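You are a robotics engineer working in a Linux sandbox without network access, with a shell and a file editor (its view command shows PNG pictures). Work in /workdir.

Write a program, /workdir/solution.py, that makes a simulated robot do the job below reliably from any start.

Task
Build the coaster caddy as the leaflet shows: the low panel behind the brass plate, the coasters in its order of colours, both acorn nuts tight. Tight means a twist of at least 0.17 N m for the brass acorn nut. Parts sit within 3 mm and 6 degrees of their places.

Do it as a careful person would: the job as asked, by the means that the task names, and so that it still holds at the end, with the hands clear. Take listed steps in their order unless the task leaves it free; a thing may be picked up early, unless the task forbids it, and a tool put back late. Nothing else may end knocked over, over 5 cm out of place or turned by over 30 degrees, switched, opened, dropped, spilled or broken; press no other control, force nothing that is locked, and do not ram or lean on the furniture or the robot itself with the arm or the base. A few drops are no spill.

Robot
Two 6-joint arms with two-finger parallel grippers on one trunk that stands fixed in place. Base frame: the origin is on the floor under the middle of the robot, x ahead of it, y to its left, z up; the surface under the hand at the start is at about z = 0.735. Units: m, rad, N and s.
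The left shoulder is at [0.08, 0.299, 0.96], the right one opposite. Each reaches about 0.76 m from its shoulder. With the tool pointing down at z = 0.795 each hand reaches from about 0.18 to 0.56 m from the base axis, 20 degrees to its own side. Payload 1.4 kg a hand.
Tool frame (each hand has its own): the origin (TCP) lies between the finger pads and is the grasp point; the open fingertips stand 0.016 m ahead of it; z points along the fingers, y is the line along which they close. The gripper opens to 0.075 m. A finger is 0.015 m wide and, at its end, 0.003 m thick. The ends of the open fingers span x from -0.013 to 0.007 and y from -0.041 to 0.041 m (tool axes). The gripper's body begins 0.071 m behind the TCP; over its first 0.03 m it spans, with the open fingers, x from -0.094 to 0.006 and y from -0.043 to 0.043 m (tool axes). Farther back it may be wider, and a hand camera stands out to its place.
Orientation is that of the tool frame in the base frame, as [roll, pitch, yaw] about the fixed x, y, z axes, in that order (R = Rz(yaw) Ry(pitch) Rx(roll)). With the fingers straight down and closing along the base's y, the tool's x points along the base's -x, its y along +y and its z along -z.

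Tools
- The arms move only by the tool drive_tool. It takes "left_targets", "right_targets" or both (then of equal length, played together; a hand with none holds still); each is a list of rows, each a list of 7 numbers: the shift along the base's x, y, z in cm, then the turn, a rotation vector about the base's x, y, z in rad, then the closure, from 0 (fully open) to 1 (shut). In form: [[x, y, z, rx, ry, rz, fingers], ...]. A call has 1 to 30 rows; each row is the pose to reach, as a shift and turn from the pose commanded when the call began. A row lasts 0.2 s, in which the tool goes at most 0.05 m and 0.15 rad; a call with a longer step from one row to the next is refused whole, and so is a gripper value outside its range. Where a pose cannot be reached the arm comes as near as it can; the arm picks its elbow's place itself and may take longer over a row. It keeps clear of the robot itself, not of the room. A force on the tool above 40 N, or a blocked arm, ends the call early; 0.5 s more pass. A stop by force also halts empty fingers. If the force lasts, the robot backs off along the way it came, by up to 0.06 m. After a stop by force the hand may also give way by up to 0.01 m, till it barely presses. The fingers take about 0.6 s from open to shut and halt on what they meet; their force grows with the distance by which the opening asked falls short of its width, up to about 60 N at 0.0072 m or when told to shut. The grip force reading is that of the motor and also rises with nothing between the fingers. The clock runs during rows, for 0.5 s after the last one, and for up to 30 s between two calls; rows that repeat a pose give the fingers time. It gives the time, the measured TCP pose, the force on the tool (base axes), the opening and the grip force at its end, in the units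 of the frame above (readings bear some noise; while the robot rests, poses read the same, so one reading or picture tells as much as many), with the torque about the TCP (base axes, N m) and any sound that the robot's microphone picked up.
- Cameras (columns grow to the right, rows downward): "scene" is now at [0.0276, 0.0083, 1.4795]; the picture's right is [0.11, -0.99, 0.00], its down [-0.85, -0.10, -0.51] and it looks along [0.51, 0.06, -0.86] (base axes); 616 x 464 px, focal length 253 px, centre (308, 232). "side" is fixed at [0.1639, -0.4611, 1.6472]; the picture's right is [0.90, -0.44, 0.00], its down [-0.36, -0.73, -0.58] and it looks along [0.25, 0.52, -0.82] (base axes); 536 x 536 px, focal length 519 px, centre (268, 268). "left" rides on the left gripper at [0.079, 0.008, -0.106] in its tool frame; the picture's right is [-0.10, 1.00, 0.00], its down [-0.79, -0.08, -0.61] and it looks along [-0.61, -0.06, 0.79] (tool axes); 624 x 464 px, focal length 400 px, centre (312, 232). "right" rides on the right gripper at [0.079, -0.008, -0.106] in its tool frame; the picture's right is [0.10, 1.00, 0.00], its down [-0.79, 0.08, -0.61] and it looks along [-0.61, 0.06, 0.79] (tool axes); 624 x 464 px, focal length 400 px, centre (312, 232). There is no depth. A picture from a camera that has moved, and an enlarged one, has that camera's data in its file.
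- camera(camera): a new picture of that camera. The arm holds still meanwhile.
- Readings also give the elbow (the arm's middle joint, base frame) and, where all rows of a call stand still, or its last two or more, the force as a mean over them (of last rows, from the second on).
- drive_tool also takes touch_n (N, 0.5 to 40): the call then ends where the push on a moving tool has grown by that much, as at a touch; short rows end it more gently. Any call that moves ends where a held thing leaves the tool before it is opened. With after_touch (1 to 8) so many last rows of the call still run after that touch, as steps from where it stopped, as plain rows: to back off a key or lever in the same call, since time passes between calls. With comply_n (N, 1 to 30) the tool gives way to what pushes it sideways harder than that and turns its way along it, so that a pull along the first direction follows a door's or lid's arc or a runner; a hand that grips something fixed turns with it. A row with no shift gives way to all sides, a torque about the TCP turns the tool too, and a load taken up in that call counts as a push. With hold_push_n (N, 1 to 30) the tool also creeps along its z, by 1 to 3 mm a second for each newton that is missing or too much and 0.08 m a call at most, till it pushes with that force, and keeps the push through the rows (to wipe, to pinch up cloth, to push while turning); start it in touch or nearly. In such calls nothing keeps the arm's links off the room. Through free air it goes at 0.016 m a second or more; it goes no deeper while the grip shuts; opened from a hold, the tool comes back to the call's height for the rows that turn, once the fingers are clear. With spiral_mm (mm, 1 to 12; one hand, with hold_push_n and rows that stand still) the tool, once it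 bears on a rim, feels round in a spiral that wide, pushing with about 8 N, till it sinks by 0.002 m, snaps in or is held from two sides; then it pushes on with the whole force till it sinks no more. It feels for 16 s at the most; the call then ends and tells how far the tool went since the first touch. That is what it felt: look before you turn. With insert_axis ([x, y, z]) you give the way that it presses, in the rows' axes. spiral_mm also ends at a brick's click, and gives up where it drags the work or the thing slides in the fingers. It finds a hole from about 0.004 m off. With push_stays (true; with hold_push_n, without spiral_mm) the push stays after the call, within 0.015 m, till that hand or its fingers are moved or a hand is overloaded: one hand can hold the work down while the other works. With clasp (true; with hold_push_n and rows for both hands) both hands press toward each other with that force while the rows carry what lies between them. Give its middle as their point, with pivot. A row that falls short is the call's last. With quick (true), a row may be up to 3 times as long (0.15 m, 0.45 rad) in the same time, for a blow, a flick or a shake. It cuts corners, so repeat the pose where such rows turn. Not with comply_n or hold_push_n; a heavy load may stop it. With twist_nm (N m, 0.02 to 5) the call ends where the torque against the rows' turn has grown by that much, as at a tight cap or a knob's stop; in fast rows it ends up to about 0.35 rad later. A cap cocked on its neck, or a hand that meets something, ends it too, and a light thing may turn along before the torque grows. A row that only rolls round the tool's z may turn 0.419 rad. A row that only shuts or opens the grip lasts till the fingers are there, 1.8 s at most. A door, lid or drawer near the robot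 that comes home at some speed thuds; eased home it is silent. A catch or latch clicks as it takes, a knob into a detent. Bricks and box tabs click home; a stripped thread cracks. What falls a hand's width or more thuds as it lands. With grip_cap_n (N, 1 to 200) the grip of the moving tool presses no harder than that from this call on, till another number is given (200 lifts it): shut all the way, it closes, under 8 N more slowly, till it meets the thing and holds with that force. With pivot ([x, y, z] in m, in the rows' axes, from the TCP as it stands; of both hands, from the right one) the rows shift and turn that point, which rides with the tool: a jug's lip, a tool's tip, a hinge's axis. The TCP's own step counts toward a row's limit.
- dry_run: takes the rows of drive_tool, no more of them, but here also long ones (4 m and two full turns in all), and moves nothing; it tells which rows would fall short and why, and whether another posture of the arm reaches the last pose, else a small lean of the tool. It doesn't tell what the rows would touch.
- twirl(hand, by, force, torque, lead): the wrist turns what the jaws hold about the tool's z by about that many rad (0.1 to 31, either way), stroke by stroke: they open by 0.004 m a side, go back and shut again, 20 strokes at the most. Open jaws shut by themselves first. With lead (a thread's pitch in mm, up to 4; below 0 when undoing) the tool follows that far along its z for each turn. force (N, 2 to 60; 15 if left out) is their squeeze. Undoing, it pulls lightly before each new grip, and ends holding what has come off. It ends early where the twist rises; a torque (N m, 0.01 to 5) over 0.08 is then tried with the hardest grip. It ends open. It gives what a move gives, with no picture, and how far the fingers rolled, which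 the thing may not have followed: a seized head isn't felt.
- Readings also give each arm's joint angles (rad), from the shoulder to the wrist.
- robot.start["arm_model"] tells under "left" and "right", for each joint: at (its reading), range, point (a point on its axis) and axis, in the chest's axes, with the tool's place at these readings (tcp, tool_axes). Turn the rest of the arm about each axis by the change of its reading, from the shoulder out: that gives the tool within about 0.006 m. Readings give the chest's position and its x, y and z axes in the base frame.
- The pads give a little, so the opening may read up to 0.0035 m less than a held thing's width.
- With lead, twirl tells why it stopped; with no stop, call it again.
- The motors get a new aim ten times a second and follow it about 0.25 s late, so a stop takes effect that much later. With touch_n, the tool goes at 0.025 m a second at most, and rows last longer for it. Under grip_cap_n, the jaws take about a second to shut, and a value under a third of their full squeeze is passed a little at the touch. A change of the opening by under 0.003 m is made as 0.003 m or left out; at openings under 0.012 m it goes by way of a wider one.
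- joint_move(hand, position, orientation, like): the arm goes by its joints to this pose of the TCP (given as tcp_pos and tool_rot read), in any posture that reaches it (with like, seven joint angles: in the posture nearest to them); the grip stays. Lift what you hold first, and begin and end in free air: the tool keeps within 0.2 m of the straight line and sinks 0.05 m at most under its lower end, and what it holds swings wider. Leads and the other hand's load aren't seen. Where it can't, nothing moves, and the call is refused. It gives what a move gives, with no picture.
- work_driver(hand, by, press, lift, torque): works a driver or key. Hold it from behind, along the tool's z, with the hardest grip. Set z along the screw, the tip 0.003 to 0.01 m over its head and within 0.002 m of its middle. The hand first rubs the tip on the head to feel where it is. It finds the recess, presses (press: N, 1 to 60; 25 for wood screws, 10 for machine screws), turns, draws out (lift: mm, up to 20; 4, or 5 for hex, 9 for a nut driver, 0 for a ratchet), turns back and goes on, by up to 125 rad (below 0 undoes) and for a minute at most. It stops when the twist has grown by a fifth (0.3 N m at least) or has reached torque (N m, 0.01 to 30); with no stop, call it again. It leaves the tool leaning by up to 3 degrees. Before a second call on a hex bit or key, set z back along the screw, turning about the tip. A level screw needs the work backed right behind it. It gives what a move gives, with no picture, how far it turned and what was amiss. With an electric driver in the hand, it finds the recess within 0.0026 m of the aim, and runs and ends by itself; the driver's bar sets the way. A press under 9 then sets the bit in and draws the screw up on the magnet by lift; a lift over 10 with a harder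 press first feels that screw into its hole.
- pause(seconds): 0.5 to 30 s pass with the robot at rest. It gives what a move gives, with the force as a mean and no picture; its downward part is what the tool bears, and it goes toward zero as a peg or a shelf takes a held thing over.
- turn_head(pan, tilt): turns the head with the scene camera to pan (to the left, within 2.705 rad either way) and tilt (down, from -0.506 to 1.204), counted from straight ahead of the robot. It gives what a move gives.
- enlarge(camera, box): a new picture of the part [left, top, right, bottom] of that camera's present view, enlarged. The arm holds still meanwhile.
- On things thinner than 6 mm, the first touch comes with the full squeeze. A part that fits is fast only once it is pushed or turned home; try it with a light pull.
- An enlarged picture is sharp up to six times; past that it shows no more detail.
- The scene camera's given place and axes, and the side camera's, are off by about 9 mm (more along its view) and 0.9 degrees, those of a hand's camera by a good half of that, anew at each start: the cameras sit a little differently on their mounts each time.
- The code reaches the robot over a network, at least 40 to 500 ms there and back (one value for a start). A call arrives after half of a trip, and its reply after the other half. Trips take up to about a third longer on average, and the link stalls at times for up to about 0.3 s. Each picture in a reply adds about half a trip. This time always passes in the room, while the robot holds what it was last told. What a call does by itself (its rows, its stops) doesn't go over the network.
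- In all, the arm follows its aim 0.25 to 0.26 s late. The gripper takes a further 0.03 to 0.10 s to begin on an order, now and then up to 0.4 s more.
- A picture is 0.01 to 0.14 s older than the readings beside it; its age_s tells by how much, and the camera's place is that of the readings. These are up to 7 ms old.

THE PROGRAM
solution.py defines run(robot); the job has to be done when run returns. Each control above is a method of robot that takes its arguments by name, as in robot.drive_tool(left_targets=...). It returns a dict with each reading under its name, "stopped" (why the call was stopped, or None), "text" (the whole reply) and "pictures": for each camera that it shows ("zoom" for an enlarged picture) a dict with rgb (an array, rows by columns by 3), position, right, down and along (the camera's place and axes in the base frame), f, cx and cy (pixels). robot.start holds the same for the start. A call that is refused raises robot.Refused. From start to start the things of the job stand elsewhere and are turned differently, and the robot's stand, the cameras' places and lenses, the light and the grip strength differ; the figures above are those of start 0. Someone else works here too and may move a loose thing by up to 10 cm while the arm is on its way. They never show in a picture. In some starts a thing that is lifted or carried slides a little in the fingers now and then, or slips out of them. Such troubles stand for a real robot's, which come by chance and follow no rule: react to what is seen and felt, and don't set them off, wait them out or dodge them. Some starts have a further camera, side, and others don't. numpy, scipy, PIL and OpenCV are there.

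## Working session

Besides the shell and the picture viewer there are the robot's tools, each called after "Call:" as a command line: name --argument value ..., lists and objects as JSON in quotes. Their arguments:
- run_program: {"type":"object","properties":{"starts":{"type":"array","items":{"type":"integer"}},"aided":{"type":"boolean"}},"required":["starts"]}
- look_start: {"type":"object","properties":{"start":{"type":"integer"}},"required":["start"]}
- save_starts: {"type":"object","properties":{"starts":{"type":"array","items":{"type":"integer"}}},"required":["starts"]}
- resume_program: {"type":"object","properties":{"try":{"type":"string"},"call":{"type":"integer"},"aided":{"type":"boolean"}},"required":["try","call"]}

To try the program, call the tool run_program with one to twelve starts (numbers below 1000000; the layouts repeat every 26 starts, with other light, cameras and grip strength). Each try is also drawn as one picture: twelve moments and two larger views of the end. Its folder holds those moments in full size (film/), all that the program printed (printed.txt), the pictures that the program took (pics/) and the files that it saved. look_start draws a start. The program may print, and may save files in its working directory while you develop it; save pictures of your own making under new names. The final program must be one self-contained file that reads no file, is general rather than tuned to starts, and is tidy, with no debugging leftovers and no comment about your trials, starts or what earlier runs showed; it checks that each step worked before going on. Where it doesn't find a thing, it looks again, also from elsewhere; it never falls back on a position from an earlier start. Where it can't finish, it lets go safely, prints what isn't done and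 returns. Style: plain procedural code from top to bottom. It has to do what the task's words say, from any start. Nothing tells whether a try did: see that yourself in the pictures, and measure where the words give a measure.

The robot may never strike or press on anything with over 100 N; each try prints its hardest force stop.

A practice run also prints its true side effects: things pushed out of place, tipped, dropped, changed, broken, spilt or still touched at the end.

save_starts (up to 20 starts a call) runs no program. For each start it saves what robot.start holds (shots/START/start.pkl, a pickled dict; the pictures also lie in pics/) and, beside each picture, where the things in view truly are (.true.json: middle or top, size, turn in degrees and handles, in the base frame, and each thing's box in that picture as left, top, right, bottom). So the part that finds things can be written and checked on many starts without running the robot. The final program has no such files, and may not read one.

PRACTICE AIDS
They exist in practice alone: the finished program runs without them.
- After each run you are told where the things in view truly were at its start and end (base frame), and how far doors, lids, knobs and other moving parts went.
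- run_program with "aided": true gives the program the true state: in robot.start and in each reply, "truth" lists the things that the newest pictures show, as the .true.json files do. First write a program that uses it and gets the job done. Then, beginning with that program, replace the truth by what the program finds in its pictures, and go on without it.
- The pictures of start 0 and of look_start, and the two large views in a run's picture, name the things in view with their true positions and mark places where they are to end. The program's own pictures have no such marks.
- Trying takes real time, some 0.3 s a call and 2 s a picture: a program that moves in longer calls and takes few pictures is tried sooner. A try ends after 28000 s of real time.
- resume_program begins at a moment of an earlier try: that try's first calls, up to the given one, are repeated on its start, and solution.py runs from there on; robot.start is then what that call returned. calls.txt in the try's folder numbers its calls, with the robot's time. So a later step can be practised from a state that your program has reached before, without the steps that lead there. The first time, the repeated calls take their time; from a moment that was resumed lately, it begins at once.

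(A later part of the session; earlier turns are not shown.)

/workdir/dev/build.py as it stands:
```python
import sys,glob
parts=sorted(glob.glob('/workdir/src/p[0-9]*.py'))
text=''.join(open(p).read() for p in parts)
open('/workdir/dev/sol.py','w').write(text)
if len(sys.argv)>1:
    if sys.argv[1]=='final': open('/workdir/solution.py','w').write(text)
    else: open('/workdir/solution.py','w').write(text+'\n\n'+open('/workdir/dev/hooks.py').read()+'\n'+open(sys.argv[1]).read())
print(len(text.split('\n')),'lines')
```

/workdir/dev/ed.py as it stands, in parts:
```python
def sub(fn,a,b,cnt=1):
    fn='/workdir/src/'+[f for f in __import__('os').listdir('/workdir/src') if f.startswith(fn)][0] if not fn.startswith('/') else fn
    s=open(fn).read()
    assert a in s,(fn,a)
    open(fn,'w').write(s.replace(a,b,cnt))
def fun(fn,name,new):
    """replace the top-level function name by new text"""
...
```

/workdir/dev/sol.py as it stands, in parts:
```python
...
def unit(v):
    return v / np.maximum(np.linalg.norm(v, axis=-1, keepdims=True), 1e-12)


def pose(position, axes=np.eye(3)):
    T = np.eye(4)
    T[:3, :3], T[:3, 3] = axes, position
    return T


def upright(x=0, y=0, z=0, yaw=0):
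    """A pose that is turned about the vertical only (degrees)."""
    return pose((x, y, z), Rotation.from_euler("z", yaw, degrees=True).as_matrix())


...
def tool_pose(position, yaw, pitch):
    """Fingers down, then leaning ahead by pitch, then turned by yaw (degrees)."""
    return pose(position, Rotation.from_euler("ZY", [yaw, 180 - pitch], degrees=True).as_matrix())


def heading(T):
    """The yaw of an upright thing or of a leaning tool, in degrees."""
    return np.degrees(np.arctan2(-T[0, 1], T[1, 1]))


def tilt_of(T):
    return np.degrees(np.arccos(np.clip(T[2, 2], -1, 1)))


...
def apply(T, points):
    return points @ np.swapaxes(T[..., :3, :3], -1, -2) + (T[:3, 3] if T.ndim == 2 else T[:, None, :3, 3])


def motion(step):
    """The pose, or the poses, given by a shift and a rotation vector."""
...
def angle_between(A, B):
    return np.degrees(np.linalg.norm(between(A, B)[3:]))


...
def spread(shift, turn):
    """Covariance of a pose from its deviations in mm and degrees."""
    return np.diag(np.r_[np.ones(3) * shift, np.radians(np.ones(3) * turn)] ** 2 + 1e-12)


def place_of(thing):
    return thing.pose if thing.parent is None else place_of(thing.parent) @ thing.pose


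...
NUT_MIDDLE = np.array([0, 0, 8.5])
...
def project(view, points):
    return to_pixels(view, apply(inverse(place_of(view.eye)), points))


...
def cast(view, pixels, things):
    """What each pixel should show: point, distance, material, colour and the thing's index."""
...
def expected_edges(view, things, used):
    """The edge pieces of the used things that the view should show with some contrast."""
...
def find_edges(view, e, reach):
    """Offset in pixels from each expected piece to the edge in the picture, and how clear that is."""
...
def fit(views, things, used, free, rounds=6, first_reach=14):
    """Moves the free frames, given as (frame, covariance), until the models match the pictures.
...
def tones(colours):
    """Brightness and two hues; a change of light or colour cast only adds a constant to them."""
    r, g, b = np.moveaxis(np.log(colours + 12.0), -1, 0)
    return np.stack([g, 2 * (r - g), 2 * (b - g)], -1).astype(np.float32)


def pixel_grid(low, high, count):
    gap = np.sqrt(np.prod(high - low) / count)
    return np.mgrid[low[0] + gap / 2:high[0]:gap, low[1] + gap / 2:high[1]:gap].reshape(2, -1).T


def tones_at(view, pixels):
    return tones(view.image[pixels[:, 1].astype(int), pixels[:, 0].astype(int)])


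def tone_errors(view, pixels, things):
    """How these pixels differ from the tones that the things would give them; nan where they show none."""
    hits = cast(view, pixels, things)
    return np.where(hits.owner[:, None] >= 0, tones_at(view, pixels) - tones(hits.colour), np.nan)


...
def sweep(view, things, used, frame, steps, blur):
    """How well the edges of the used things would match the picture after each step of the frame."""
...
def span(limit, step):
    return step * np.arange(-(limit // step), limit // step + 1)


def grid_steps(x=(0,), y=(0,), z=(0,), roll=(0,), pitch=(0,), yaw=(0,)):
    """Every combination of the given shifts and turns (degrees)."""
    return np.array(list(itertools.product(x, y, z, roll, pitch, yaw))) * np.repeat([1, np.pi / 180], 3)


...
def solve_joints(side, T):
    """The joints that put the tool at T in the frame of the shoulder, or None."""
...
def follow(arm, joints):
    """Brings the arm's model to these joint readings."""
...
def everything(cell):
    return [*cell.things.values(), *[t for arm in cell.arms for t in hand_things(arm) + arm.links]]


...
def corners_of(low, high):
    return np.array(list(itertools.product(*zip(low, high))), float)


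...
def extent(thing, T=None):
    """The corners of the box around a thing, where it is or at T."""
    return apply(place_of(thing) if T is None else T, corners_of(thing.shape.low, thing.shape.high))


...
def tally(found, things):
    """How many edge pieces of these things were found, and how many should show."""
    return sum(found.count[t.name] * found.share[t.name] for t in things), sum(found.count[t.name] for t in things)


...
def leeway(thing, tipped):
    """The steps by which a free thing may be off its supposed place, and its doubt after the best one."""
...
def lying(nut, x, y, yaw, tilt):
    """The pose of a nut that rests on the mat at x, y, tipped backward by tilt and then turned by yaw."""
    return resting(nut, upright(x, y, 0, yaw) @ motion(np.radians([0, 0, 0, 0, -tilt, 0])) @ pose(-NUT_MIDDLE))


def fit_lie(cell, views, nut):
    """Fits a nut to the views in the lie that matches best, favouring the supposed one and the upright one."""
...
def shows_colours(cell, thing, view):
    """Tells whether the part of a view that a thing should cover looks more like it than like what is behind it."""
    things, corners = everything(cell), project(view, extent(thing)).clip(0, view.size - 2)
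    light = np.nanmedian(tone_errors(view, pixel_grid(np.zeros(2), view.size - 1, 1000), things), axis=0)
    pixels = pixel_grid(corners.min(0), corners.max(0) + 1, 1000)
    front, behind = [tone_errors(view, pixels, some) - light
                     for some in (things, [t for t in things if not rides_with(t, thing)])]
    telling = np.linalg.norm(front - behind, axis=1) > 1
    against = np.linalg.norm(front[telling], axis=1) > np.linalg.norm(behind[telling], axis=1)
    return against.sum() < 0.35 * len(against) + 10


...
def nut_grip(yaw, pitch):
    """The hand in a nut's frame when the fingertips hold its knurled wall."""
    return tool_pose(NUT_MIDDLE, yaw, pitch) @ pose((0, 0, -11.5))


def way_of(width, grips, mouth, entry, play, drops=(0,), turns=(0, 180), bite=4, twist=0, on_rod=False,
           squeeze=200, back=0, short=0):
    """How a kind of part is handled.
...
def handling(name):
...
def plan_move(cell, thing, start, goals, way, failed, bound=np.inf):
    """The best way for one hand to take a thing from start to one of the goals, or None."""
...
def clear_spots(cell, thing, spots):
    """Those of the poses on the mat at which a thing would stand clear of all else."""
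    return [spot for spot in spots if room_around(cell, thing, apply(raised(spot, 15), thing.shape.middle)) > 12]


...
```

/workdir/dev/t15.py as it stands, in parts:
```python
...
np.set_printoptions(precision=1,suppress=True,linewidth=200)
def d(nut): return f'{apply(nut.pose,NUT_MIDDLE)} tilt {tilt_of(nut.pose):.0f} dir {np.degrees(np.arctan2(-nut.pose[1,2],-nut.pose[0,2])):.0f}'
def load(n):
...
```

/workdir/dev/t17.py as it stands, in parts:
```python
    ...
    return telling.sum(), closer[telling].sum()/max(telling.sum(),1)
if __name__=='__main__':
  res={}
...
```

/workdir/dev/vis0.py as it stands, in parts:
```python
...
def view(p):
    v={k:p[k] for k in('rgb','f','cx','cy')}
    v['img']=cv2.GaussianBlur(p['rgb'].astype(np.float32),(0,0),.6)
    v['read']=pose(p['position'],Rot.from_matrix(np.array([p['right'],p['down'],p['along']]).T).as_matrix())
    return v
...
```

```bash
cd /workdir/dev; export OMP_NUM_THREADS=1; python3 build.py; cat > n1.py <<'EOF'
import sys,pickle,glob,time
from sol import *
np.set_printoptions(precision=2,suppress=True,linewidth=200)
def load(k):
    f=glob.glob(f'/tmp/finds/032_start111/lie*_{k}.pkl')[0]
    cell,name,views=pickle.load(open(f,'rb'));return cell,cell.things[name],views
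def crop(cell,view,nut,z=200,draw=True):
    things=everything(cell);c=project(view,apply(nut.pose,NUT_MIDDLE)[None])[0]
    d=np.linalg.norm(place_of(view.eye)[:3,3]-nut.pose[:3,3]);r=24*view.f/d;s=z/(2*r)
    M=np.array([[s,0,z/2-s*c[0]],[0,s,z/2-s*c[1]]])
    im=cv2.warpAffine(np.uint8(view.image),M,(z,z),flags=cv2.INTER_CUBIC)
    e=expected_edges(view,things,[nut])
    if len(e.point) and draw:
        off,w=find_edges(view,e,np.full(len(e.point),2.))
        f=lambda p:tuple(int(x*16) for x in M@np.r_[p,1])
        for i in range(len(e.point)):
            cv2.line(im,f(e.pixel[i]-e.along[i]*.5),f(e.pixel[i]+e.along[i]*.5),(255,0,0) if w[i]==0 else (0,0,255),1,cv2.LINE_AA,4)
    return im
def desc(nut): return f"{apply(nut.pose,NUT_MIDDLE)} tilt {tilt_of(nut.pose):.0f} dir {np.degrees(np.arctan2(-nut.pose[1,2],-nut.pose[0,2])):.0f}"
if __name__=='__main__':
    tiles=[]
    for k in map(int,sys.argv[1:]) if len(sys.argv)>1 else range(1,26):
        cell,nut,views=load(k);t=time.time();b=desc(nut)
        found=fit_lie(cell,views,nut)
        print(k,b,'->',desc(nut),found.count[nut.name],round(found.share[nut.name],2),f'{time.time()-t:.1f}s')
        ims=[crop(cell,v,nut) for v in views]+[np.zeros((200,200,3),np.uint8)]
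        im=np.hstack(ims[:2]);cv2.putText(im,f'{k} {tilt_of(nut.pose):.0f}',(3,16),0,.55,(255,255,255),2);tiles.append(im)
    while len(tiles)%4: tiles.append(tiles[0]*0)
    cv2.imwrite('/tmp/v1.png',np.vstack([np.hstack(tiles[i:i+4]) for i in range(0,len(tiles),4)])[...,::-1])
EOF
python3 n1.py
```

```text
1950 lines
1 [  -7.1  -322.82    8.5 ] tilt 0 dir -85 -> [  -7.1  -322.82    8.5 ] tilt 0 dir -103 14 1.0 1.0s
2 [  50.52 -202.01    8.5 ] tilt 0 dir 64 -> [  45.69 -199.15   12.08] tilt 158 dir -103 52 0.79 1.0s
3 [ 176.28 -190.68    8.51] tilt 0 dir -176 -> [ 178.57 -179.19   11.59] tilt 128 dir -10 19 0.89 0.8s
4 [  46.5  -199.5    11.44] tilt 158 dir -103 -> [  46.2  -199.48   11.36] tilt 159 dir -92 101 0.61 1.8s
5 [-115.18  -40.36   11.63] tilt 158 dir 90 -> [-114.91  -40.29   11.24] tilt 159 dir 94 94 0.51 1.6s
6 [-115.    -40.09   11.36] tilt 159 dir 94 -> [-115.08  -40.11   10.97] tilt 157 dir 88 90 0.59 1.6s
7 [-115.43  -40.49   11.85] tilt 89 dir 135 -> [-115.16  -35.42   11.96] tilt 152 dir -42 55 0.6 1.4s
8 [-115.09  -35.46   11.52] tilt 152 dir -42 -> [-115.14  -35.46   11.95] tilt 153 dir -40 56 0.57 1.5s
9 [-114.14  -39.78   13.12] tilt 62 dir -135 -> [-113.32  -38.14   11.13] tilt 178 dir -156 79 0.62 1.8s
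10 [-113.57  -38.27   11.26] tilt 178 dir -156 -> [-114.59  -38.82   11.9 ] tilt 179 dir -162 49 0.73 1.6s
11 [-113.28  -40.07   11.32] tilt 178 dir 180 -> [-114.72  -40.28   12.25] tilt 178 dir 177 47 0.72 1.6s
12 [-113.08  -40.19   11.32] tilt 178 dir 177 -> [-113.85  -40.25   11.56] tilt 178 dir 158 43 0.58 1.4s
13 [-113.8   -38.54   11.31] tilt 178 dir 180 -> [-114.98  -38.7    11.85] tilt 178 dir 165 34 0.88 1.5s
14 [-114.09  -38.71   11.31] tilt 178 dir 166 -> [-114.95  -38.45   12.  ] tilt 178 dir -170 59 0.73 1.6s
15 [-114.93  -39.86   11.25] tilt 178 dir 180 -> [-113.99  -39.81   10.52] tilt 177 dir 162 93 0.59 1.8s
16 [-114.75  -40.07   11.26] tilt 177 dir 162 -> [-115.41  -39.74   11.64] tilt 178 dir 171 51 0.63 1.4s
17 [-114.1    59.77   11.35] tilt 177 dir 180 -> [-115.19   59.83   11.9 ] tilt 178 dir 174 36 0.83 1.4s
18 [-114.23   59.78   11.31] tilt 178 dir 174 -> [-115.47   60.01   12.08] tilt 179 dir 180 48 0.71 1.5s
19 [-112.65   60.49   11.36] tilt 178 dir 180 -> [-113.99   60.57   12.26] tilt 179 dir 172 48 0.65 1.4s
20 [-112.49   60.21   11.28] tilt 179 dir 173 -> [-112.34   60.28   11.22] tilt 178 dir -164 75 0.59 1.9s
21 [-114.92   59.76   11.24] tilt 179 dir -180 -> [-114.38   59.84   10.83] tilt 177 dir -128 67 0.57 1.6s
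22 [-115.25   60.04   11.31] tilt 177 dir -128 -> [-115.02   60.14   11.64] tilt 177 dir 91 99 0.54 2.0s
23 [-113.75   61.91   15.03] tilt 127 dir -135 -> [-111.32   65.33   12.01] tilt 159 dir -116 56 0.89 1.5s
24 [-110.92   65.22   11.5 ] tilt 159 dir -116 -> [-110.7    65.17   11.57] tilt 157 dir -133 92 0.49 1.9s
25 [-113.42   58.68   13.12] tilt 109 dir -135 -> [-110.01   61.95   10.87] tilt 131 dir -133 50 0.88 1.4s
```

View /tmp/v1.png

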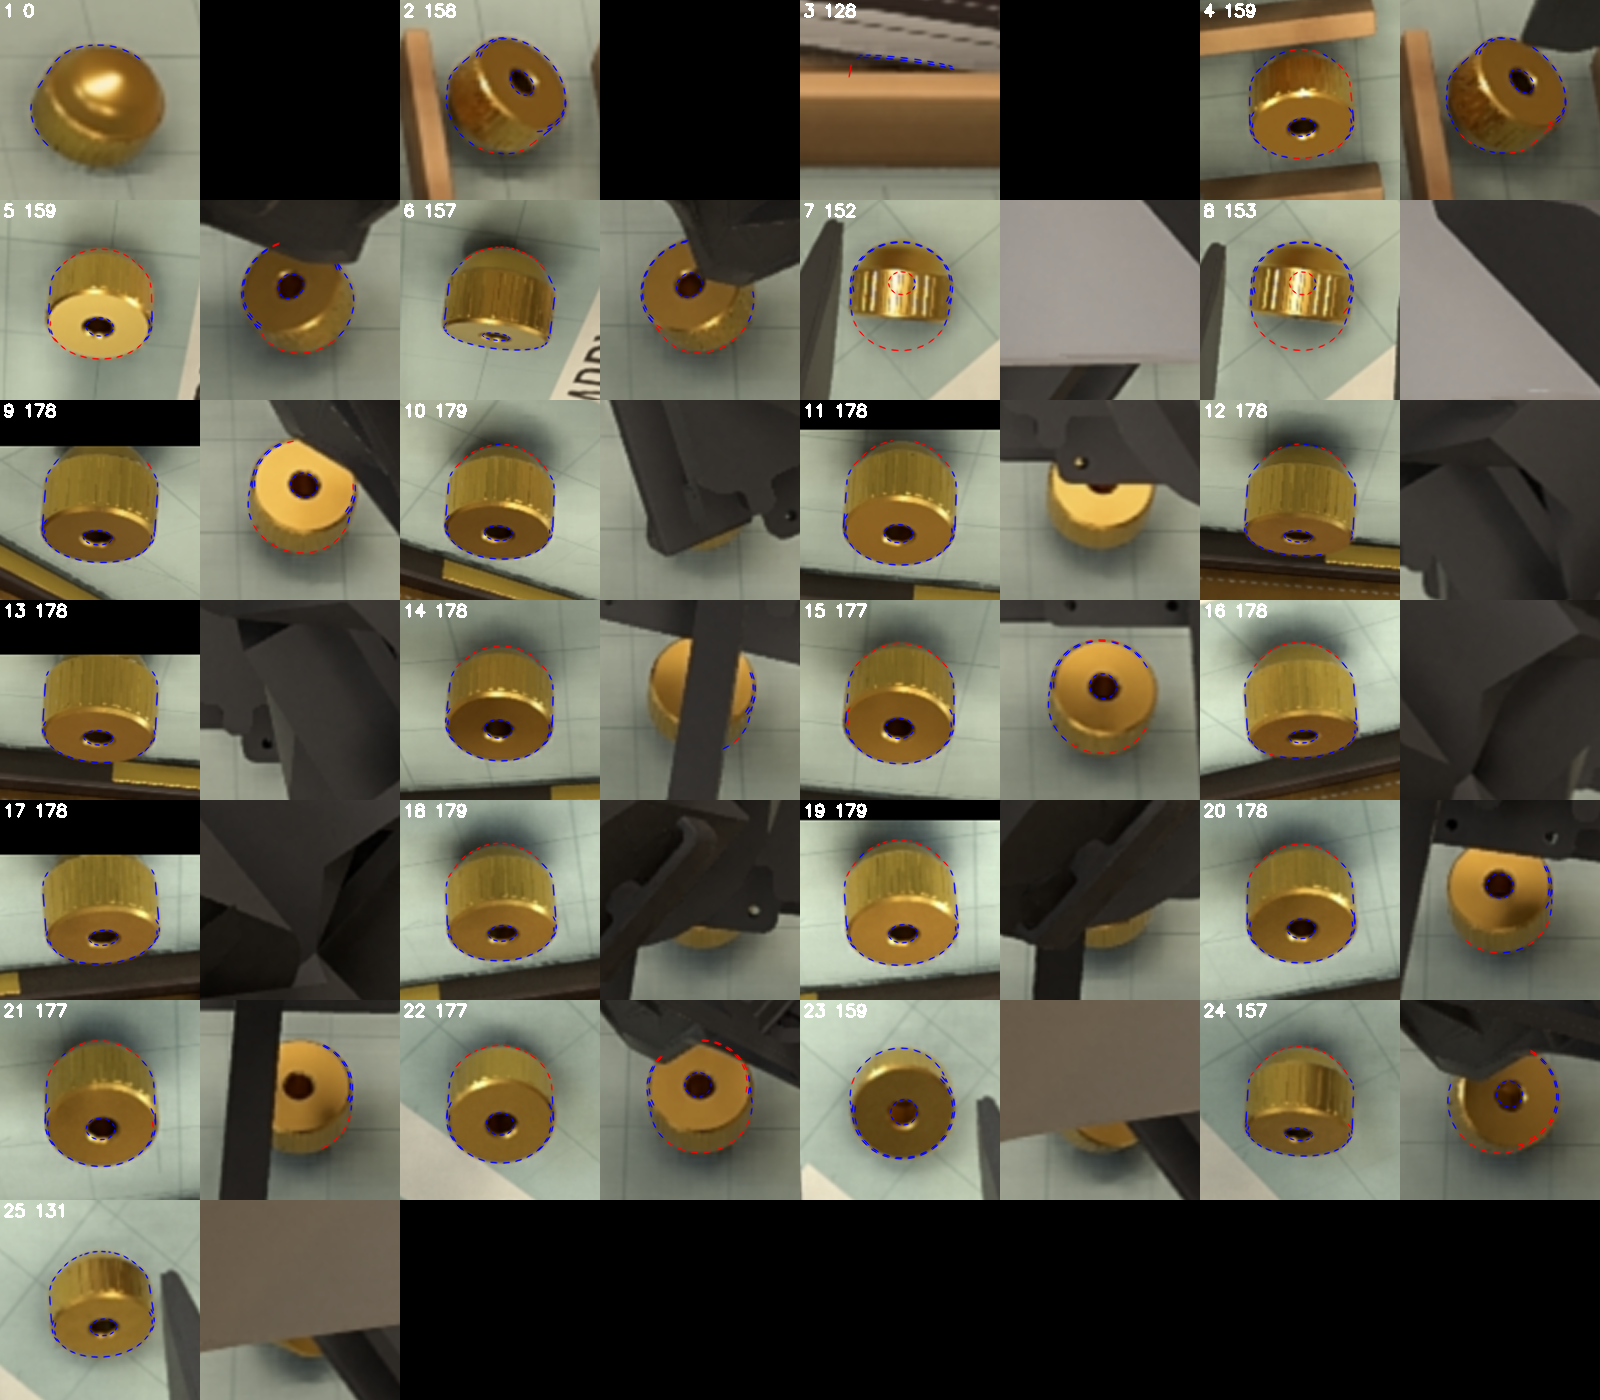

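```bash
cd /workdir/dev; export OMP_NUM_THREADS=1; cat > n2.py <<'EOF'
from n1 import *
def hue_match(view, things, pixels):
    hits = cast(view, pixels, things)
    return np.corrcoef(tones(hits.colour)[:,2], tones_at(view,pixels)[:,2])[0,1]
def fit_lie2(cell, views, nut):
    things, supposed, (x, y, _) = everything(cell), nut.pose, apply(nut.pose, NUT_MIDDLE)
    shifts, guesses, trials = grid_steps(span(10, 1), span(10, 1)), [], []
    boxes=[project(v,corners_of((x-24,y-24,0),(x+24,y+24,24))).clip(0,v.size-2) for v in views]
    grids=[pixel_grid(b.min(0),b.max(0)+1,3000) for b in boxes]
    lies=[supposed]+[lying(nut,x,y,yaw,tilt) for yaw, tilt in [(heading(supposed), 0), (0, 180), *itertools.product(range(0, 360, 24), (90, 120, 150))]]
    for nut.pose in lies:
        steps = shifts @ block_diag(nut.pose[:3, :3], np.eye(3))
        scores = sum(sweep(view, things, [nut], nut, steps, 1.5) for view in views)
        guesses.append((scores.max(), nut.pose @ motion(steps[scores.argmax()])))
    for s,T in [(0,supposed), guesses[0],guesses[1], *sorted(guesses, key=lambda guess: -guess[0])[:5]]:
        nut.pose, stands = T, tilt_of(T) < 10
        b=desc(nut)
        found = fit(views, things, [nut], [(nut, leeway(nut, False)[1] if stands else spread(1.5, 8))], first_reach=8)
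        good, count = tally(found, [nut])
        print(f'   {s:.2f}',b,'->',desc(nut),count,f'{good/(count+10):.2f}','sweep',np.array([sweep(view, things, [nut], nut, np.zeros((1,6)), 1.5)[0] for view in views]),'hue',np.array([hue_match(v,things,g) for v,g in zip(views,grids)]))
for k in map(int,sys.argv[1:]):
    cell,nut,views=load(k);print(k);fit_lie2(cell,views,nut)
EOF
python3 n2.py 7 8 5 10 25 2
```

```text
7
   0.00 [-115.43  -40.49   11.85] tilt 89 dir 135 -> [-114.59  -41.12   12.31] tilt 86 dir 137 34 0.39 sweep [0.35 0.  ] hue [0.78 0.01]
   0.57 [-112.43  -38.49   11.85] tilt 89 dir 135 -> [-112.68  -37.99   11.19] tilt 91 dir 135 34 0.45 sweep [0.58 0.  ] hue [0.91 0.01]
   0.41 [-112.43  -37.49    8.5 ] tilt 0 dir -180 -> [-113.26  -37.35    8.5 ] tilt 0 dir -23 24 0.38 sweep [0.41 0.  ] hue [0.84 0.01]
   0.57 [-112.43  -38.49   11.85] tilt 89 dir 135 -> [-112.68  -37.99   11.19] tilt 91 dir 135 34 0.45 sweep [0.58 0.  ] hue [0.91 0.01]
   0.49 [-112.43  -37.49   12.24] tilt 90 dir 144 -> [-112.75  -37.86   11.76] tilt 92 dir 136 29 0.49 sweep [0.55 0.  ] hue [0.91 0.01]
   0.48 [-115.43  -36.49   11.62] tilt 150 dir -24 -> [-115.24  -35.59   11.83] tilt 154 dir -35 55 0.46 sweep [0.49 0.  ] hue [0.78 0.01]
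   0.48 [-114.43  -35.49   11.62] tilt 150 dir -48 -> [-115.16  -35.42   11.96] tilt 152 dir -42 55 0.51 sweep [0.49 0.  ] hue [0.79 0.01]
   0.48 [-115.43  -36.49   11.62] tilt 150 dir -0 -> [-115.49  -36.45   11.33] tilt 154 dir -11 55 0.42 sweep [0.49 0.  ] hue [0.8  0.01]
8
   0.00 [-115.09  -35.46   11.52] tilt 152 dir -42 -> [-115.14  -35.46   11.95] tilt 153 dir -40 56 0.48 sweep [0.49 0.  ] hue [ 0.79 -0.14]
   0.47 [-115.09  -35.46   11.52] tilt 152 dir -42 -> [-115.14  -35.46   11.95] tilt 153 dir -40 56 0.48 sweep [0.49 0.  ] hue [ 0.79 -0.14]
   0.41 [-113.09  -37.46    8.5 ] tilt 0 dir -180 -> [-113.12  -37.27    8.5 ] tilt 0 dir -114 21 0.32 sweep [0.43 0.  ] hue [ 0.83 -0.14]
   0.47 [-112.09  -37.46   12.24] tilt 90 dir 144 -> [-112.73  -37.63   12.1 ] tilt 91 dir 141 27 0.49 sweep [0.48 0.  ] hue [ 0.9  -0.14]
   0.47 [-115.09  -35.46   11.52] tilt 152 dir -42 -> [-115.14  -35.46   11.95] tilt 153 dir -40 56 0.48 sweep [0.49 0.  ] hue [ 0.79 -0.14]
   0.47 [-116.09  -35.46   11.62] tilt 150 dir -24 -> [-115.3   -35.78   11.81] tilt 155 dir -31 55 0.43 sweep [0.49 0.  ] hue [ 0.79 -0.14]
   0.46 [-115.09  -36.46   11.62] tilt 150 dir -0 -> [-115.48  -36.34   11.47] tilt 155 dir -11 56 0.39 sweep [0.5 0. ] hue [ 0.79 -0.14]
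   0.46 [-115.09  -35.46   11.62] tilt 150 dir -48 -> [-115.09  -35.37   12.1 ] tilt 154 dir -44 55 0.42 sweep [0.48 0.  ] hue [ 0.79 -0.14]
5
   0.00 [-115.18  -40.36   11.63] tilt 158 dir 90 -> [-114.91  -40.29   11.24] tilt 159 dir 94 94 0.46 sweep [0.57 0.61] hue [0.96 0.93]
   1.17 [-115.18  -40.36   11.63] tilt 158 dir 90 -> [-114.91  -40.29   11.24] tilt 159 dir 94 94 0.46 sweep [0.57 0.61] hue [0.96 0.93]
   0.70 [-115.18  -37.36    8.5 ] tilt 0 dir -180 -> [-114.56  -38.21    8.5 ] tilt 0 dir 119 49 0.10 sweep [0.33 0.32] hue [0.9  0.83]
   1.17 [-115.18  -40.36   11.63] tilt 158 dir 90 -> [-114.91  -40.29   11.24] tilt 159 dir 94 94 0.46 sweep [0.57 0.61] hue [0.96 0.93]
   1.12 [-115.18  -40.36   11.62] tilt 150 dir 96 -> [-114.86  -40.34   11.19] tilt 158 dir 94 91 0.48 sweep [0.57 0.6 ] hue [0.95 0.93]
   1.11 [-114.18  -40.36   11.62] tilt 150 dir 120 -> [-114.75  -40.36   11.01] tilt 159 dir 95 94 0.45 sweep [0.57 0.6 ] hue [0.95 0.93]
   1.10 [-116.18  -40.36   11.62] tilt 150 dir 48 -> [-114.87  -40.33   10.63] tilt 159 dir 86 92 0.48 sweep [0.57 0.59] hue [0.95 0.93]
   1.09 [-115.18  -40.36   11.62] tilt 150 dir 72 -> [-114.88  -40.38   10.85] tilt 158 dir 89 93 0.47 sweep [0.57 0.61] hue [0.95 0.93]
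10
   0.00 [-113.57  -38.27   11.26] tilt 178 dir -156 -> [-114.59  -38.82   11.9 ] tilt 179 dir -162 49 0.61 sweep [0.62 0.  ] hue [ 0.93 -0.32]
   0.63 [-113.57  -38.27   11.26] tilt 178 dir -156 -> [-114.59  -38.82   11.9 ] tilt 179 dir -162 49 0.61 sweep [0.62 0.  ] hue [ 0.93 -0.32]
   0.50 [-105.57  -34.27    8.5 ] tilt 0 dir -180 -> [-105.03  -34.9     8.5 ] tilt 0 dir -139 41 0.22 sweep [0.46 0.  ] hue [ 0.91 -0.1 ]
   0.63 [-113.57  -38.27   11.26] tilt 178 dir -156 -> [-114.59  -38.82   11.9 ] tilt 179 dir -162 49 0.61 sweep [0.62 0.  ] hue [ 0.93 -0.32]
   0.63 [-113.57  -38.27   11.2 ] tilt 180 dir -0 -> [-114.4   -38.71   11.78] tilt 179 dir -156 49 0.59 sweep [0.62 0.  ] hue [ 0.94 -0.3 ]
   0.59 [-114.57  -39.27   12.2 ] tilt 120 dir 24 -> [-114.95  -39.17   12.01] tilt 122 dir 25 41 0.47 sweep [0.58 0.  ] hue [ 0.93 -0.27]
   0.55 [-114.57  -39.27   12.2 ] tilt 120 dir 48 -> [-115.    -38.88   11.94] tilt 121 dir 33 43 0.47 sweep [0.58 0.  ] hue [ 0.93 -0.21]
   0.54 [-113.57  -37.27   12.24] tilt 90 dir -24 -> [-113.23  -36.63   12.94] tilt 87 dir -25 34 0.34 sweep [0.49 0.  ] hue [ 0.91 -0.17]
25
   0.00 [-113.42   58.68   13.12] tilt 109 dir -135 -> [-110.38   61.37   12.81] tilt 117 dir -137 47 0.54 sweep [0.54 0.  ] hue [ 0.97 -0.12]
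   0.53 [-109.42   61.68   13.12] tilt 109 dir -135 -> [-109.98   61.9    10.77] tilt 130 dir -134 50 0.72 sweep [0.66 0.  ] hue [ 0.96 -0.12]
   0.54 [-111.42   60.68    8.5 ] tilt 0 dir -180 -> [-110.91   60.67    8.5 ] tilt 0 dir 166 24 0.29 sweep [0.53 0.  ] hue [ 0.95 -0.12]
   0.62 [-110.42   61.68   11.62] tilt 150 dir -120 -> [-110.2    61.7    11.59] tilt 142 dir -132 52 0.58 sweep [0.66 0.  ] hue [ 0.95 -0.12]
   0.61 [-110.42   61.68   11.62] tilt 150 dir -144 -> [-110.12   61.6    11.53] tilt 142 dir -136 51 0.57 sweep [0.66 0.  ] hue [ 0.95 -0.12]
   0.60 [-109.42   61.68   12.2 ] tilt 120 dir -144 -> [-109.97   61.87   10.73] tilt 131 dir -136 50 0.68 sweep [0.66 0.  ] hue [ 0.96 -0.12]
   0.58 [-111.42   60.68   11.2 ] tilt 180 dir -0 -> [-110.94   61.07   12.28] tilt 179 dir -68 58 0.40 sweep [0.58 0.  ] hue [ 0.95 -0.12]
   0.58 [-110.42   62.68   12.2 ] tilt 120 dir -120 -> [-110.01   61.95   10.87] tilt 131 dir -133 50 0.73 sweep [0.67 0.  ] hue [ 0.96 -0.12]
2
   0.00 [  50.52 -202.01    8.5 ] tilt 0 dir 64 -> [  50.53 -201.96    8.5 ] tilt 0 dir 71 27 0.46 sweep [0.54] hue [0.9]
   0.55 [  51.52 -202.01    8.5 ] tilt 0 dir 64 -> [  50.62 -201.94    8.5 ] tilt 0 dir 56 27 0.46 sweep [0.55] hue [0.9]
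   0.55 [  51.52 -202.01    8.5 ] tilt 0 dir -180 -> [  50.62 -201.94    8.5 ] tilt 0 dir 53 27 0.46 sweep [0.55] hue [0.9]
   0.66 [  47.52 -199.01   11.62] tilt 150 dir -120 -> [  46.12 -199.33   11.46] tilt 158 dir -97 52 0.65 sweep [0.67] hue [0.91]
   0.66 [  46.52 -201.01   11.2 ] tilt 180 dir -0 -> [  45.82 -199.43   11.55] tilt 163 dir -95 52 0.61 sweep [0.68] hue [0.91]
   0.65 [  46.52 -199.01   11.62] tilt 150 dir -96 -> [  46.3  -199.47   11.15] tilt 158 dir -94 52 0.61 sweep [0.67] hue [0.91]
   0.65 [  46.52 -199.01   12.24] tilt 90 dir -72 -> [  45.15 -198.96   12.91] tilt 84 dir -60 35 0.53 sweep [0.61] hue [0.92]
   0.65 [  47.52 -200.01   11.62] tilt 150 dir -144 -> [  45.69 -199.15   12.08] tilt 158 dir -103 52 0.66 sweep [0.67] hue [0.91]
```

```bash
cd /workdir/dev; export OMP_NUM_THREADS=1; cat ed.py; cat ksim.py | head -60; python3 - <<'EOF'
from ed import *
fun('p5','fit_lie','''def pixels_around(view, points):
    """A grid of pixels over the part of a view in which the points lie."""
    corners = project(view, points).clip(0, view.size - 2)
    return pixel_grid(corners.min(0), corners.max(0) + 1, 2000)


def yellow_match(view, things, points):
    """How much of the picture's yellowness around the points the things account for, from 0 to 1."""
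    pixels = pixels_around(view, points)
    seen, expected = tones_at(view, pixels)[:, 2], tones(cast(view, pixels, things).colour)[:, 2]
    return max(unit(seen - seen.mean()) @ unit(expected - expected.mean()), 0) ** 2


def fit_lie(cell, views, nut):
    """Fits a nut to the views in the lie that matches best, favouring the supposed one and the upright one."""
    things, supposed, (x, y, _) = everything(cell), nut.pose, apply(nut.pose, NUT_MIDDLE)
    lies = [(heading(supposed), 0), (0, 180), *itertools.product(range(0, 360, 24), (90, 120, 150))]
    shifts, around = grid_steps(span(10, 1), span(10, 1)), corners_of((x - 24, y - 24, 0), (x + 24, y + 24, 24))
    guesses, trials = [], []
    for T in [supposed, *[lying(nut, x, y, yaw, tilt) for yaw, tilt in lies]]:
        nut.pose, steps = T, shifts @ block_diag(T[:3, :3], np.eye(3))
        scores = sum(sweep(view, things, [nut], nut, steps, 1.5) for view in views)
        guesses.append((scores.max(), T @ motion(steps[scores.argmax()])))
    for rank, (_, T) in enumerate(guesses[:2] + sorted(guesses[2:], key=lambda guess: -guess[0])[:6]):
        nut.pose, stands = T, tilt_of(T) < 10
        found = fit(views, things, [nut], [(nut, leeway(nut, False)[1] if stands else spread(1.5, 8))], first_reach=8)
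        good, count = tally(found, [nut])
        score = good / (count + 10) + sum(yellow_match(view, things, around) for view in views)
        trials.append((score + 0.08 * stands + 0.04 * (rank == 0), nut.pose, found))
    _, best, found = max(trials, key=lambda trial: trial[0])
    nut.pose = min((best @ upright(yaw=turn) for turn in range(0, 360, 3)), key=lambda T: angle_between(T, supposed))
    return found
''')
sub('p5','''    things, corners = everything(cell), project(view, extent(thing)).clip(0, view.size - 2)
    light = np.nanmedian(tone_errors(view, pixel_grid(np.zeros(2), view.size - 1, 1000), things), axis=0)
    pixels = pixel_grid(corners.min(0), corners.max(0) + 1, 1000)
''','''    things, pixels = everything(cell), pixels_around(view, extent(thing))
    light = np.nanmedian(tone_errors(view, pixel_grid(np.zeros(2), view.size - 1, 1000), things), axis=0)
''')
sub('p5','0.35 * len(against) + 10','0.35 * len(against) + 20')
EOF
python3 build.py; python3 n1.py
```

```text
def sub(fn,a,b,cnt=1):
    fn='/workdir/src/'+[f for f in __import__('os').listdir('/workdir/src') if f.startswith(fn)][0] if not fn.startswith('/') else fn
    s=open(fn).read()
    assert a in s,(fn,a)
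    open(fn,'w').write(s.replace(a,b,cnt))
def fun(fn,name,new):
    """replace the top-level function name by new text"""
    import re
    fn='/workdir/src/'+[f for f in __import__('os').listdir('/workdir/src') if f.startswith(fn)][0]
    s=open(fn).read()
    m=re.search(r'^def '+name+r'\(.*?(?=^\S(?<!\))|\Z)',s[:],re.S|re.M)
    i=s.index('def '+name+'(') if s.startswith('def '+name+'(') else s.index('\ndef '+name+'(')+1
    m=re.compile(r'\n\n\n(?=\S)').search(s,i)
    j=m.start()+1 if m else len(s)
    new=new.strip('\n')
    open(fn,'w').write(s[:i]+new+'\n'+s[j:] if new else s[:i-2]+s[j:])
"""kinematic simulator: python3 ksim.py RUN [seed] [from-part]"""
import sys,pickle,glob,time,copy,numpy as np
import sol as S
from sol import *
np.set_printoptions(precision=1,suppress=True,linewidth=200)
class Refused(Exception):pass
class Fake:
    Refused=Refused
    def __init__(s,cell):
        s.cell=cell;s.cmd={a.name:a.read.copy() for a in cell.arms};s.gap={a.name:a.gap for a in cell.arms};s.width=None;s.t=0;s.least=999;s.nut=None;s.twist=0;s.thing=99;s.rows=0
    def reply(s,stopped=None):
        r={'stopped':stopped,'text':''}
        for a in s.cell.arms:
            T=s.cmd[a.name];r[a.name+'_tcp_pos']=T[:3,3]/1000;r[a.name+'_tool_rot']=Rotation.from_matrix(T[:3,:3]).as_euler('xyz')
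            r[a.name+'_finger_gap']=s.gap[a.name]/1000;r[a.name+'_ft_torque']=[0,0,s.twist]
        return r
    def pause(s,seconds): return s.reply()
    def drive_tool(s,**k):
        a=s.cell.arms['right_targets' in k];rows=np.array(k[a.name+'_targets']);T0=s.cmd[a.name];last=T0
        s.t+=.2*len(rows)+.7;other=present_spheres(other_arm(s.cell,a));stopped=None
        for r in rows:
            T=pose(T0[:3,3]+10*r[:3],Rotation.from_rotvec(r[3:6]).as_matrix()@T0[:3,:3]);d=between(last,T)
            assert np.linalg.norm(d[:3])<50 and np.linalg.norm(d[3:])<.15,('long row',d)
            j=solve_joints(a.side,inverse(a.shoulder)@T);assert j is not None and joint_room(j)>-.01,'reach'
            s.least=min(s.least,room_between(arm_spheres(a,j,hand_spheres(a.gap,a.load)),other))
            if s.nut is not None and rows[-1,6]==1: s.nut+=np.degrees((last[:3,:3]@d[3:])[2])/360
            last=T
            if s.nut is not None and s.nut<0 and 'twist_nm' in k: stopped='twist';break
        s.twist=max(0,-s.nut*10) if s.nut is not None else 0
        s.cmd[a.name]=last;s.gap[a.name]=s.width if rows[-1,6]==1 else 75*(1-rows[-1,6])
        return s.reply(stopped)
def stub(cell,views,loose=()):
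    for f,_ in loose: f.pose=f.pose.copy()
    return Record(count={t.name:100 for t in everything(cell)},share={t.name:.9 for t in everything(cell)})
S.refine=stub;S.hand_view=lambda *a:None;S.scene_view=lambda *a:None
def desc(p):
    if not p: return 'NONE'
    g=p.grip;z=g[:3,2];y=g[:3,1]
    yaw=np.degrees(np.arctan2(-y[0],y[1]));pit=np.degrees(np.arctan2(z@[np.cos(np.radians(yaw)),np.sin(np.radians(yaw)),0],-z[2]))
    return f"{p.arm.name[0]}{g[:3,3].round().astype(int)}y{yaw:.0f}p{pit:.0f}c{p.cost:.1f}"+('' if p.way.mouth else f'->{p.goal[:2,3].round()}')
LOG=[]
def wrap(name,f):
    fn=getattr(S,name)
    def w(*a,**k):
        r=fn(*a,**k);x=f(r,*a,**k)
        if x: LOG.append(x)
        return r
    setattr(S,name,w)
wrap('plan_part',lambda r,*a:desc(r))
wrap('travel',lambda r,cell,arm,T:None if r else f'travel-fail {arm.name[0]}{T[:3,3].round()}')
wrap('park',lambda r,cell,arm:None if r else f'park-fail {arm.name[0]}')
wrap('straight',lambda r,cell,arm,T,*a,**k:None if r else f'straight-fail {arm.name[0]}{T[:3,3].round()}')
wrap('viewpoints',lambda r,*a:f'views{len(r)}' if len(r)<3 else None)
wrap('watch',lambda r,*a:None if len(r)==2 else 'NO-WATCH')
wrap('plan_strokes',lambda r,*a:r and f'strokes {r.arm.name[0]} p{r.pitch} m{r.middle} s{r.stroke}')
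wrap('insert',lambda r,*a:None if r else 'INSERT-FAIL')
wrap('take',lambda r,*a:None if r else 'TAKE-FAIL')
wrap('set_down',lambda r,cell,arm,spots:f'down{cell.robot.cmd[arm.name][0,3]*0+arm.hand.pose[:2,3].round()}' if r else 'DOWN-FAIL')
S.find=lambda *a:LOG.append('find')
def load(run,seed):
1964 lines
1 [  -7.1  -322.82    8.5 ] tilt 0 dir -85 -> [  -7.1  -322.82    8.5 ] tilt 0 dir -103 14 1.0 1.1s
2 [  50.52 -202.01    8.5 ] tilt 0 dir 64 -> [  45.69 -199.15   12.08] tilt 158 dir -103 52 0.79 1.2s
3 [ 176.28 -190.68    8.51] tilt 0 dir -176 -> [ 175.16 -180.36   10.54] tilt 129 dir -142 24 0.79 0.9s
4 [  46.5  -199.5    11.44] tilt 158 dir -103 -> [  46.2  -199.48   11.36] tilt 159 dir -92 101 0.61 2.0s
5 [-115.18  -40.36   11.63] tilt 158 dir 90 -> [-114.91  -40.29   11.24] tilt 159 dir 94 94 0.51 1.9s
6 [-115.    -40.09   11.36] tilt 159 dir 94 -> [-115.08  -40.12   10.99] tilt 157 dir 88 90 0.63 2.0s
7 [-115.43  -40.49   11.85] tilt 89 dir 135 -> [-112.68  -37.99   11.19] tilt 91 dir 135 34 0.59 1.5s
8 [-115.09  -35.46   11.52] tilt 152 dir -42 -> [-112.73  -37.63   12.1 ] tilt 91 dir 141 27 0.67 1.7s
9 [-114.14  -39.78   13.12] tilt 62 dir -135 -> [-113.32  -38.14   11.13] tilt 178 dir -156 79 0.62 1.8s
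10 [-113.57  -38.27   11.26] tilt 178 dir -156 -> [-114.59  -38.82   11.9 ] tilt 179 dir -162 49 0.73 1.7s
11 [-113.28  -40.07   11.32] tilt 178 dir 180 -> [-114.72  -40.28   12.25] tilt 178 dir 177 47 0.72 1.5s
12 [-113.08  -40.19   11.32] tilt 178 dir 177 -> [-113.85  -40.25   11.56] tilt 178 dir 158 43 0.58 1.7s
13 [-113.8   -38.54   11.31] tilt 178 dir 180 -> [-114.98  -38.7    11.85] tilt 178 dir 165 34 0.88 1.8s
14 [-114.09  -38.71   11.31] tilt 178 dir 166 -> [-114.95  -38.45   12.  ] tilt 178 dir -170 59 0.73 1.7s
15 [-114.93  -39.86   11.25] tilt 178 dir 180 -> [-113.99  -39.81   10.52] tilt 177 dir 162 93 0.59 1.7s
16 [-114.75  -40.07   11.26] tilt 177 dir 162 -> [-115.41  -39.74   11.64] tilt 178 dir 171 51 0.63 1.7s
17 [-114.1    59.77   11.35] tilt 177 dir 180 -> [-115.19   59.83   11.9 ] tilt 178 dir 174 36 0.83 1.6s
18 [-114.23   59.78   11.31] tilt 178 dir 174 -> [-115.47   60.01   12.08] tilt 179 dir 180 48 0.71 1.6s
19 [-112.65   60.49   11.36] tilt 178 dir 180 -> [-113.99   60.57   12.26] tilt 179 dir 172 48 0.65 1.4s
20 [-112.49   60.21   11.28] tilt 179 dir 173 -> [-112.34   60.28   11.22] tilt 178 dir -164 75 0.59 1.8s
21 [-114.92   59.76   11.24] tilt 179 dir -180 -> [-114.38   59.84   10.83] tilt 177 dir -128 67 0.57 1.7s
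22 [-115.25   60.04   11.31] tilt 177 dir -128 -> [-115.02   60.14   11.64] tilt 177 dir 91 99 0.54 1.8s
23 [-113.75   61.91   15.03] tilt 127 dir -135 -> [-111.32   65.33   12.01] tilt 159 dir -116 56 0.89 1.4s
24 [-110.92   65.22   11.5 ] tilt 159 dir -116 -> [-110.7    65.17   11.57] tilt 157 dir -133 92 0.49 1.8s
25 [-113.42   58.68   13.12] tilt 109 dir -135 -> [-109.98   61.9    10.77] tilt 130 dir -134 50 0.86 1.5s
```

```bash
cd /workdir/dev; export OMP_NUM_THREADS=1; sed -n 60,100p ksim.py; cat > n3.py <<'EOF'
from n1 import *
def shifted(origin):
    cell,nut,views=load(9)
    d=pose((500-origin[0],-43-origin[1],0));cell.body.pose=d@cell.body.pose
    for a in cell.arms: a.stand=d@a.stand;follow(a,solve_joints(a.side, tool_pose((170, 130 * a.side, 50), 0, 10)))
    return cell,nut
if __name__=='__main__':
  for origin in eval(sys.argv[1]):
    cell,nut=shifted(origin);way=handling(nut.name);print(origin);t=time.time()
    places=((-115, -40), (-115, 60), (-30, -305), (115, -200))
    for tilt in (90,180):
        grips = [(nut_grip(yaw, pitch + sign * tilt), 0) for yaw, sign in ((0, -1), (180, 1)) for pitch in range(-40, 51, 10)]
        turning = way_of(way.width, grips, 0, (0, 0, 50), way.play)
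        for x,y in places:
            row=[]
            for d in range(0,360,45):
                start=lying(nut,x,y,d,tilt);best='--'
                for turn in (90,70,50):
                    spots = [lying(nut, x_, y_, yaw, max(tilt - turn, 0)) for x_, y_ in places for yaw in range(0, 360, 45)]
                    p=plan_move(cell,nut,start,clear_spots(cell,nut,spots),turning,[])
                    if p: best=f'{turn}{p.arm.name[0]}{p.cost:.1f}';break
                row.append(best)
            print(' ',tilt,(x,y),row)
    print(f'{time.time()-t:.0f}s')
EOF
(python3 n3.py "[(500,-43),(450,57)]" > /tmp/a.txt &  python3 n3.py "[(500,-143)]" > /tmp/b.txt; wait); cat /tmp/a.txt /tmp/b.txt
```

```text
def load(run,seed):
    cell=pickle.load(open(glob.glob(f'/workdir/runs/{run}/state*ready.pkl')[-1],'rb'))
    for t in cell.things.values(): t.home=t.pose;t.dropped=False
    if seed:
        rng=np.random.default_rng(seed);b=cell.things['base']
        b.pose=b.pose@upright(*rng.normal(0,5,2),0,rng.normal(0,2))
    cell.robot=Fake(cell);return cell
def go(cell,first=None,verbose=True):
    R=cell.robot;seats=assembly();on=first is None
    for name,seat in seats.items():
        th=cell.things[name];on=on or name==first
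        if not on:
            put(th,place_of(cell.things['base'])@raised(seat,-6*name.endswith('nut')),cell.things['base']);continue
        R.width=handling(name).width;R.least=999;t=R.t;c=time.process_time();LOG.clear()
        try:
            S.fit_part(cell,th,seat)
            if name.endswith('nut'): R.nut=6;S.tighten(cell,th);R.nut=None
        except Unfinished as e:
            LOG.append('UNFINISHED '+str(e));R.nut=None
            for a in cell.arms: a.load=None
            put(th,place_of(cell.things['base'])@seat,cell.things['base'])
        bad=any(k in x for x in LOG for k in('fail','FAIL','NO','UNF','views'))
        if verbose or bad: print(f'{name[:14]:14} t{R.t-t:.0f} cpu{time.process_time()-c:.0f} arms{R.least:.0f}',' '.join(LOG).replace('  ',' ').replace('[ ','[').replace('[ ','[')[:150])
if __name__=='__main__':
    for run in sys.argv[1].split(','):
        cell=load('0*_start'+run,int(sys.argv[2]) if len(sys.argv)>2 else 0)
        print('==',run,'stand',cell.body.pose[:3,3],'nuts',[cell.things[n].pose[:3,3] for n in('right nut','left nut')])
        go(cell,sys.argv[3] if len(sys.argv)>3 else None,False);print('total',round(cell.robot.t))
(500, -43)
  90 (-115, -40) ['90r0.4', '90r0.4', '90r0.8', '70r2.2', '--', '50l1.7', '90l0.4', '90l0.5']
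  90 (-115, 60) ['90r0.4', '90r0.4', '90r0.4', '50r1.2', '--', '50l0.4', '70l0.4', '90l0.5']
  90 (-30, -305) ['90r1.4', '--', '50r2.8', '70r1.1', '--', '--', '--', '90r0.4']
  90 (115, -200) ['90r0.4', '70r0.4', '--', '--', '--', '--', '--', '--']
  180 (-115, -40) ['90r0.4', '90r0.4', '90r0.8', '70r2.7', '--', '50l2.5', '90l0.4', '90r0.4']
  180 (-115, 60) ['90r0.4', '90r0.4', '90r0.4', '50r1.8', '--', '50l0.4', '70l0.4', '90l0.5']
  180 (-30, -305) ['90r1.7', '--', '--', '70r1.5', '--', '--', '--', '90r0.4']
  180 (115, -200) ['90r0.4', '70r0.4', '--', '--', '--', '--', '--', '--']
33s
(450, 57)
  90 (-115, -40) ['90l0.4', '90r0.6', '90r0.8', '70r2.1', '--', '50l1.4', '90l0.3', '90l0.3']
  90 (-115, 60) ['90l0.4', '90r0.6', '90r0.5', '50r1.5', '--', '50l0.3', '70l0.3', '90l0.5']
  90 (-30, -305) ['90r1.5', '--', '50r3.0', '70r0.7', '--', '--', '--', '90l0.6']
  90 (115, -200) ['90r0.5', '70r0.4', '90r0.6', '--', '--', '--', '50r3.8', '50r2.2']
  180 (-115, -40) ['90l0.4', '90l0.4', '90r0.8', '70r2.5', '--', '50l2.2', '90l0.3', '90l0.3']
  180 (-115, 60) ['90l0.4', '90l0.3', '90r0.5', '50r2.1', '--', '50l0.3', '90l1.0', '90l0.5']
  180 (-30, -305) ['90r1.7', '--', '--', '70r0.9', '--', '--', '--', '90l0.6']
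  180 (115, -200) ['90r0.5', '70r0.4', '90r0.6', '--', '--', '--', '--', '50r3.3']
43s
(500, -143)
  90 (-115, -40) ['90r0.4', '90r0.4', '90r0.8', '--', '--', '--', '90l1.1', '90r0.5']
  90 (-115, 60) ['90r0.4', '90r0.3', '90r0.3', '50r1.2', '--', '70l4.0', '70r0.5', '90r0.6']
  90 (-30, -305) ['90r1.6', '--', '50r3.3', '50r0.5', '--', '--', '--', '90r0.4']
  90 (115, -200) ['90r0.4', '70r0.5', '--', '--', '--', '--', '--', '--']
  180 (-115, -40) ['90r0.4', '90r0.4', '90r0.9', '--', '--', '--', '90l1.1', '90r0.3']
  180 (-115, 60) ['90r0.4', '90r0.3', '90r0.3', '50r1.8', '--', '50l1.0', '70r0.5', '90r0.4']
  180 (-30, -305) ['90r2.0', '--', '--', '50r0.5', '--', '--', '--', '90r0.4']
  180 (115, -200) ['90r0.4', '70r0.5', '--', '--', '--', '--', '--', '--']
35s
```

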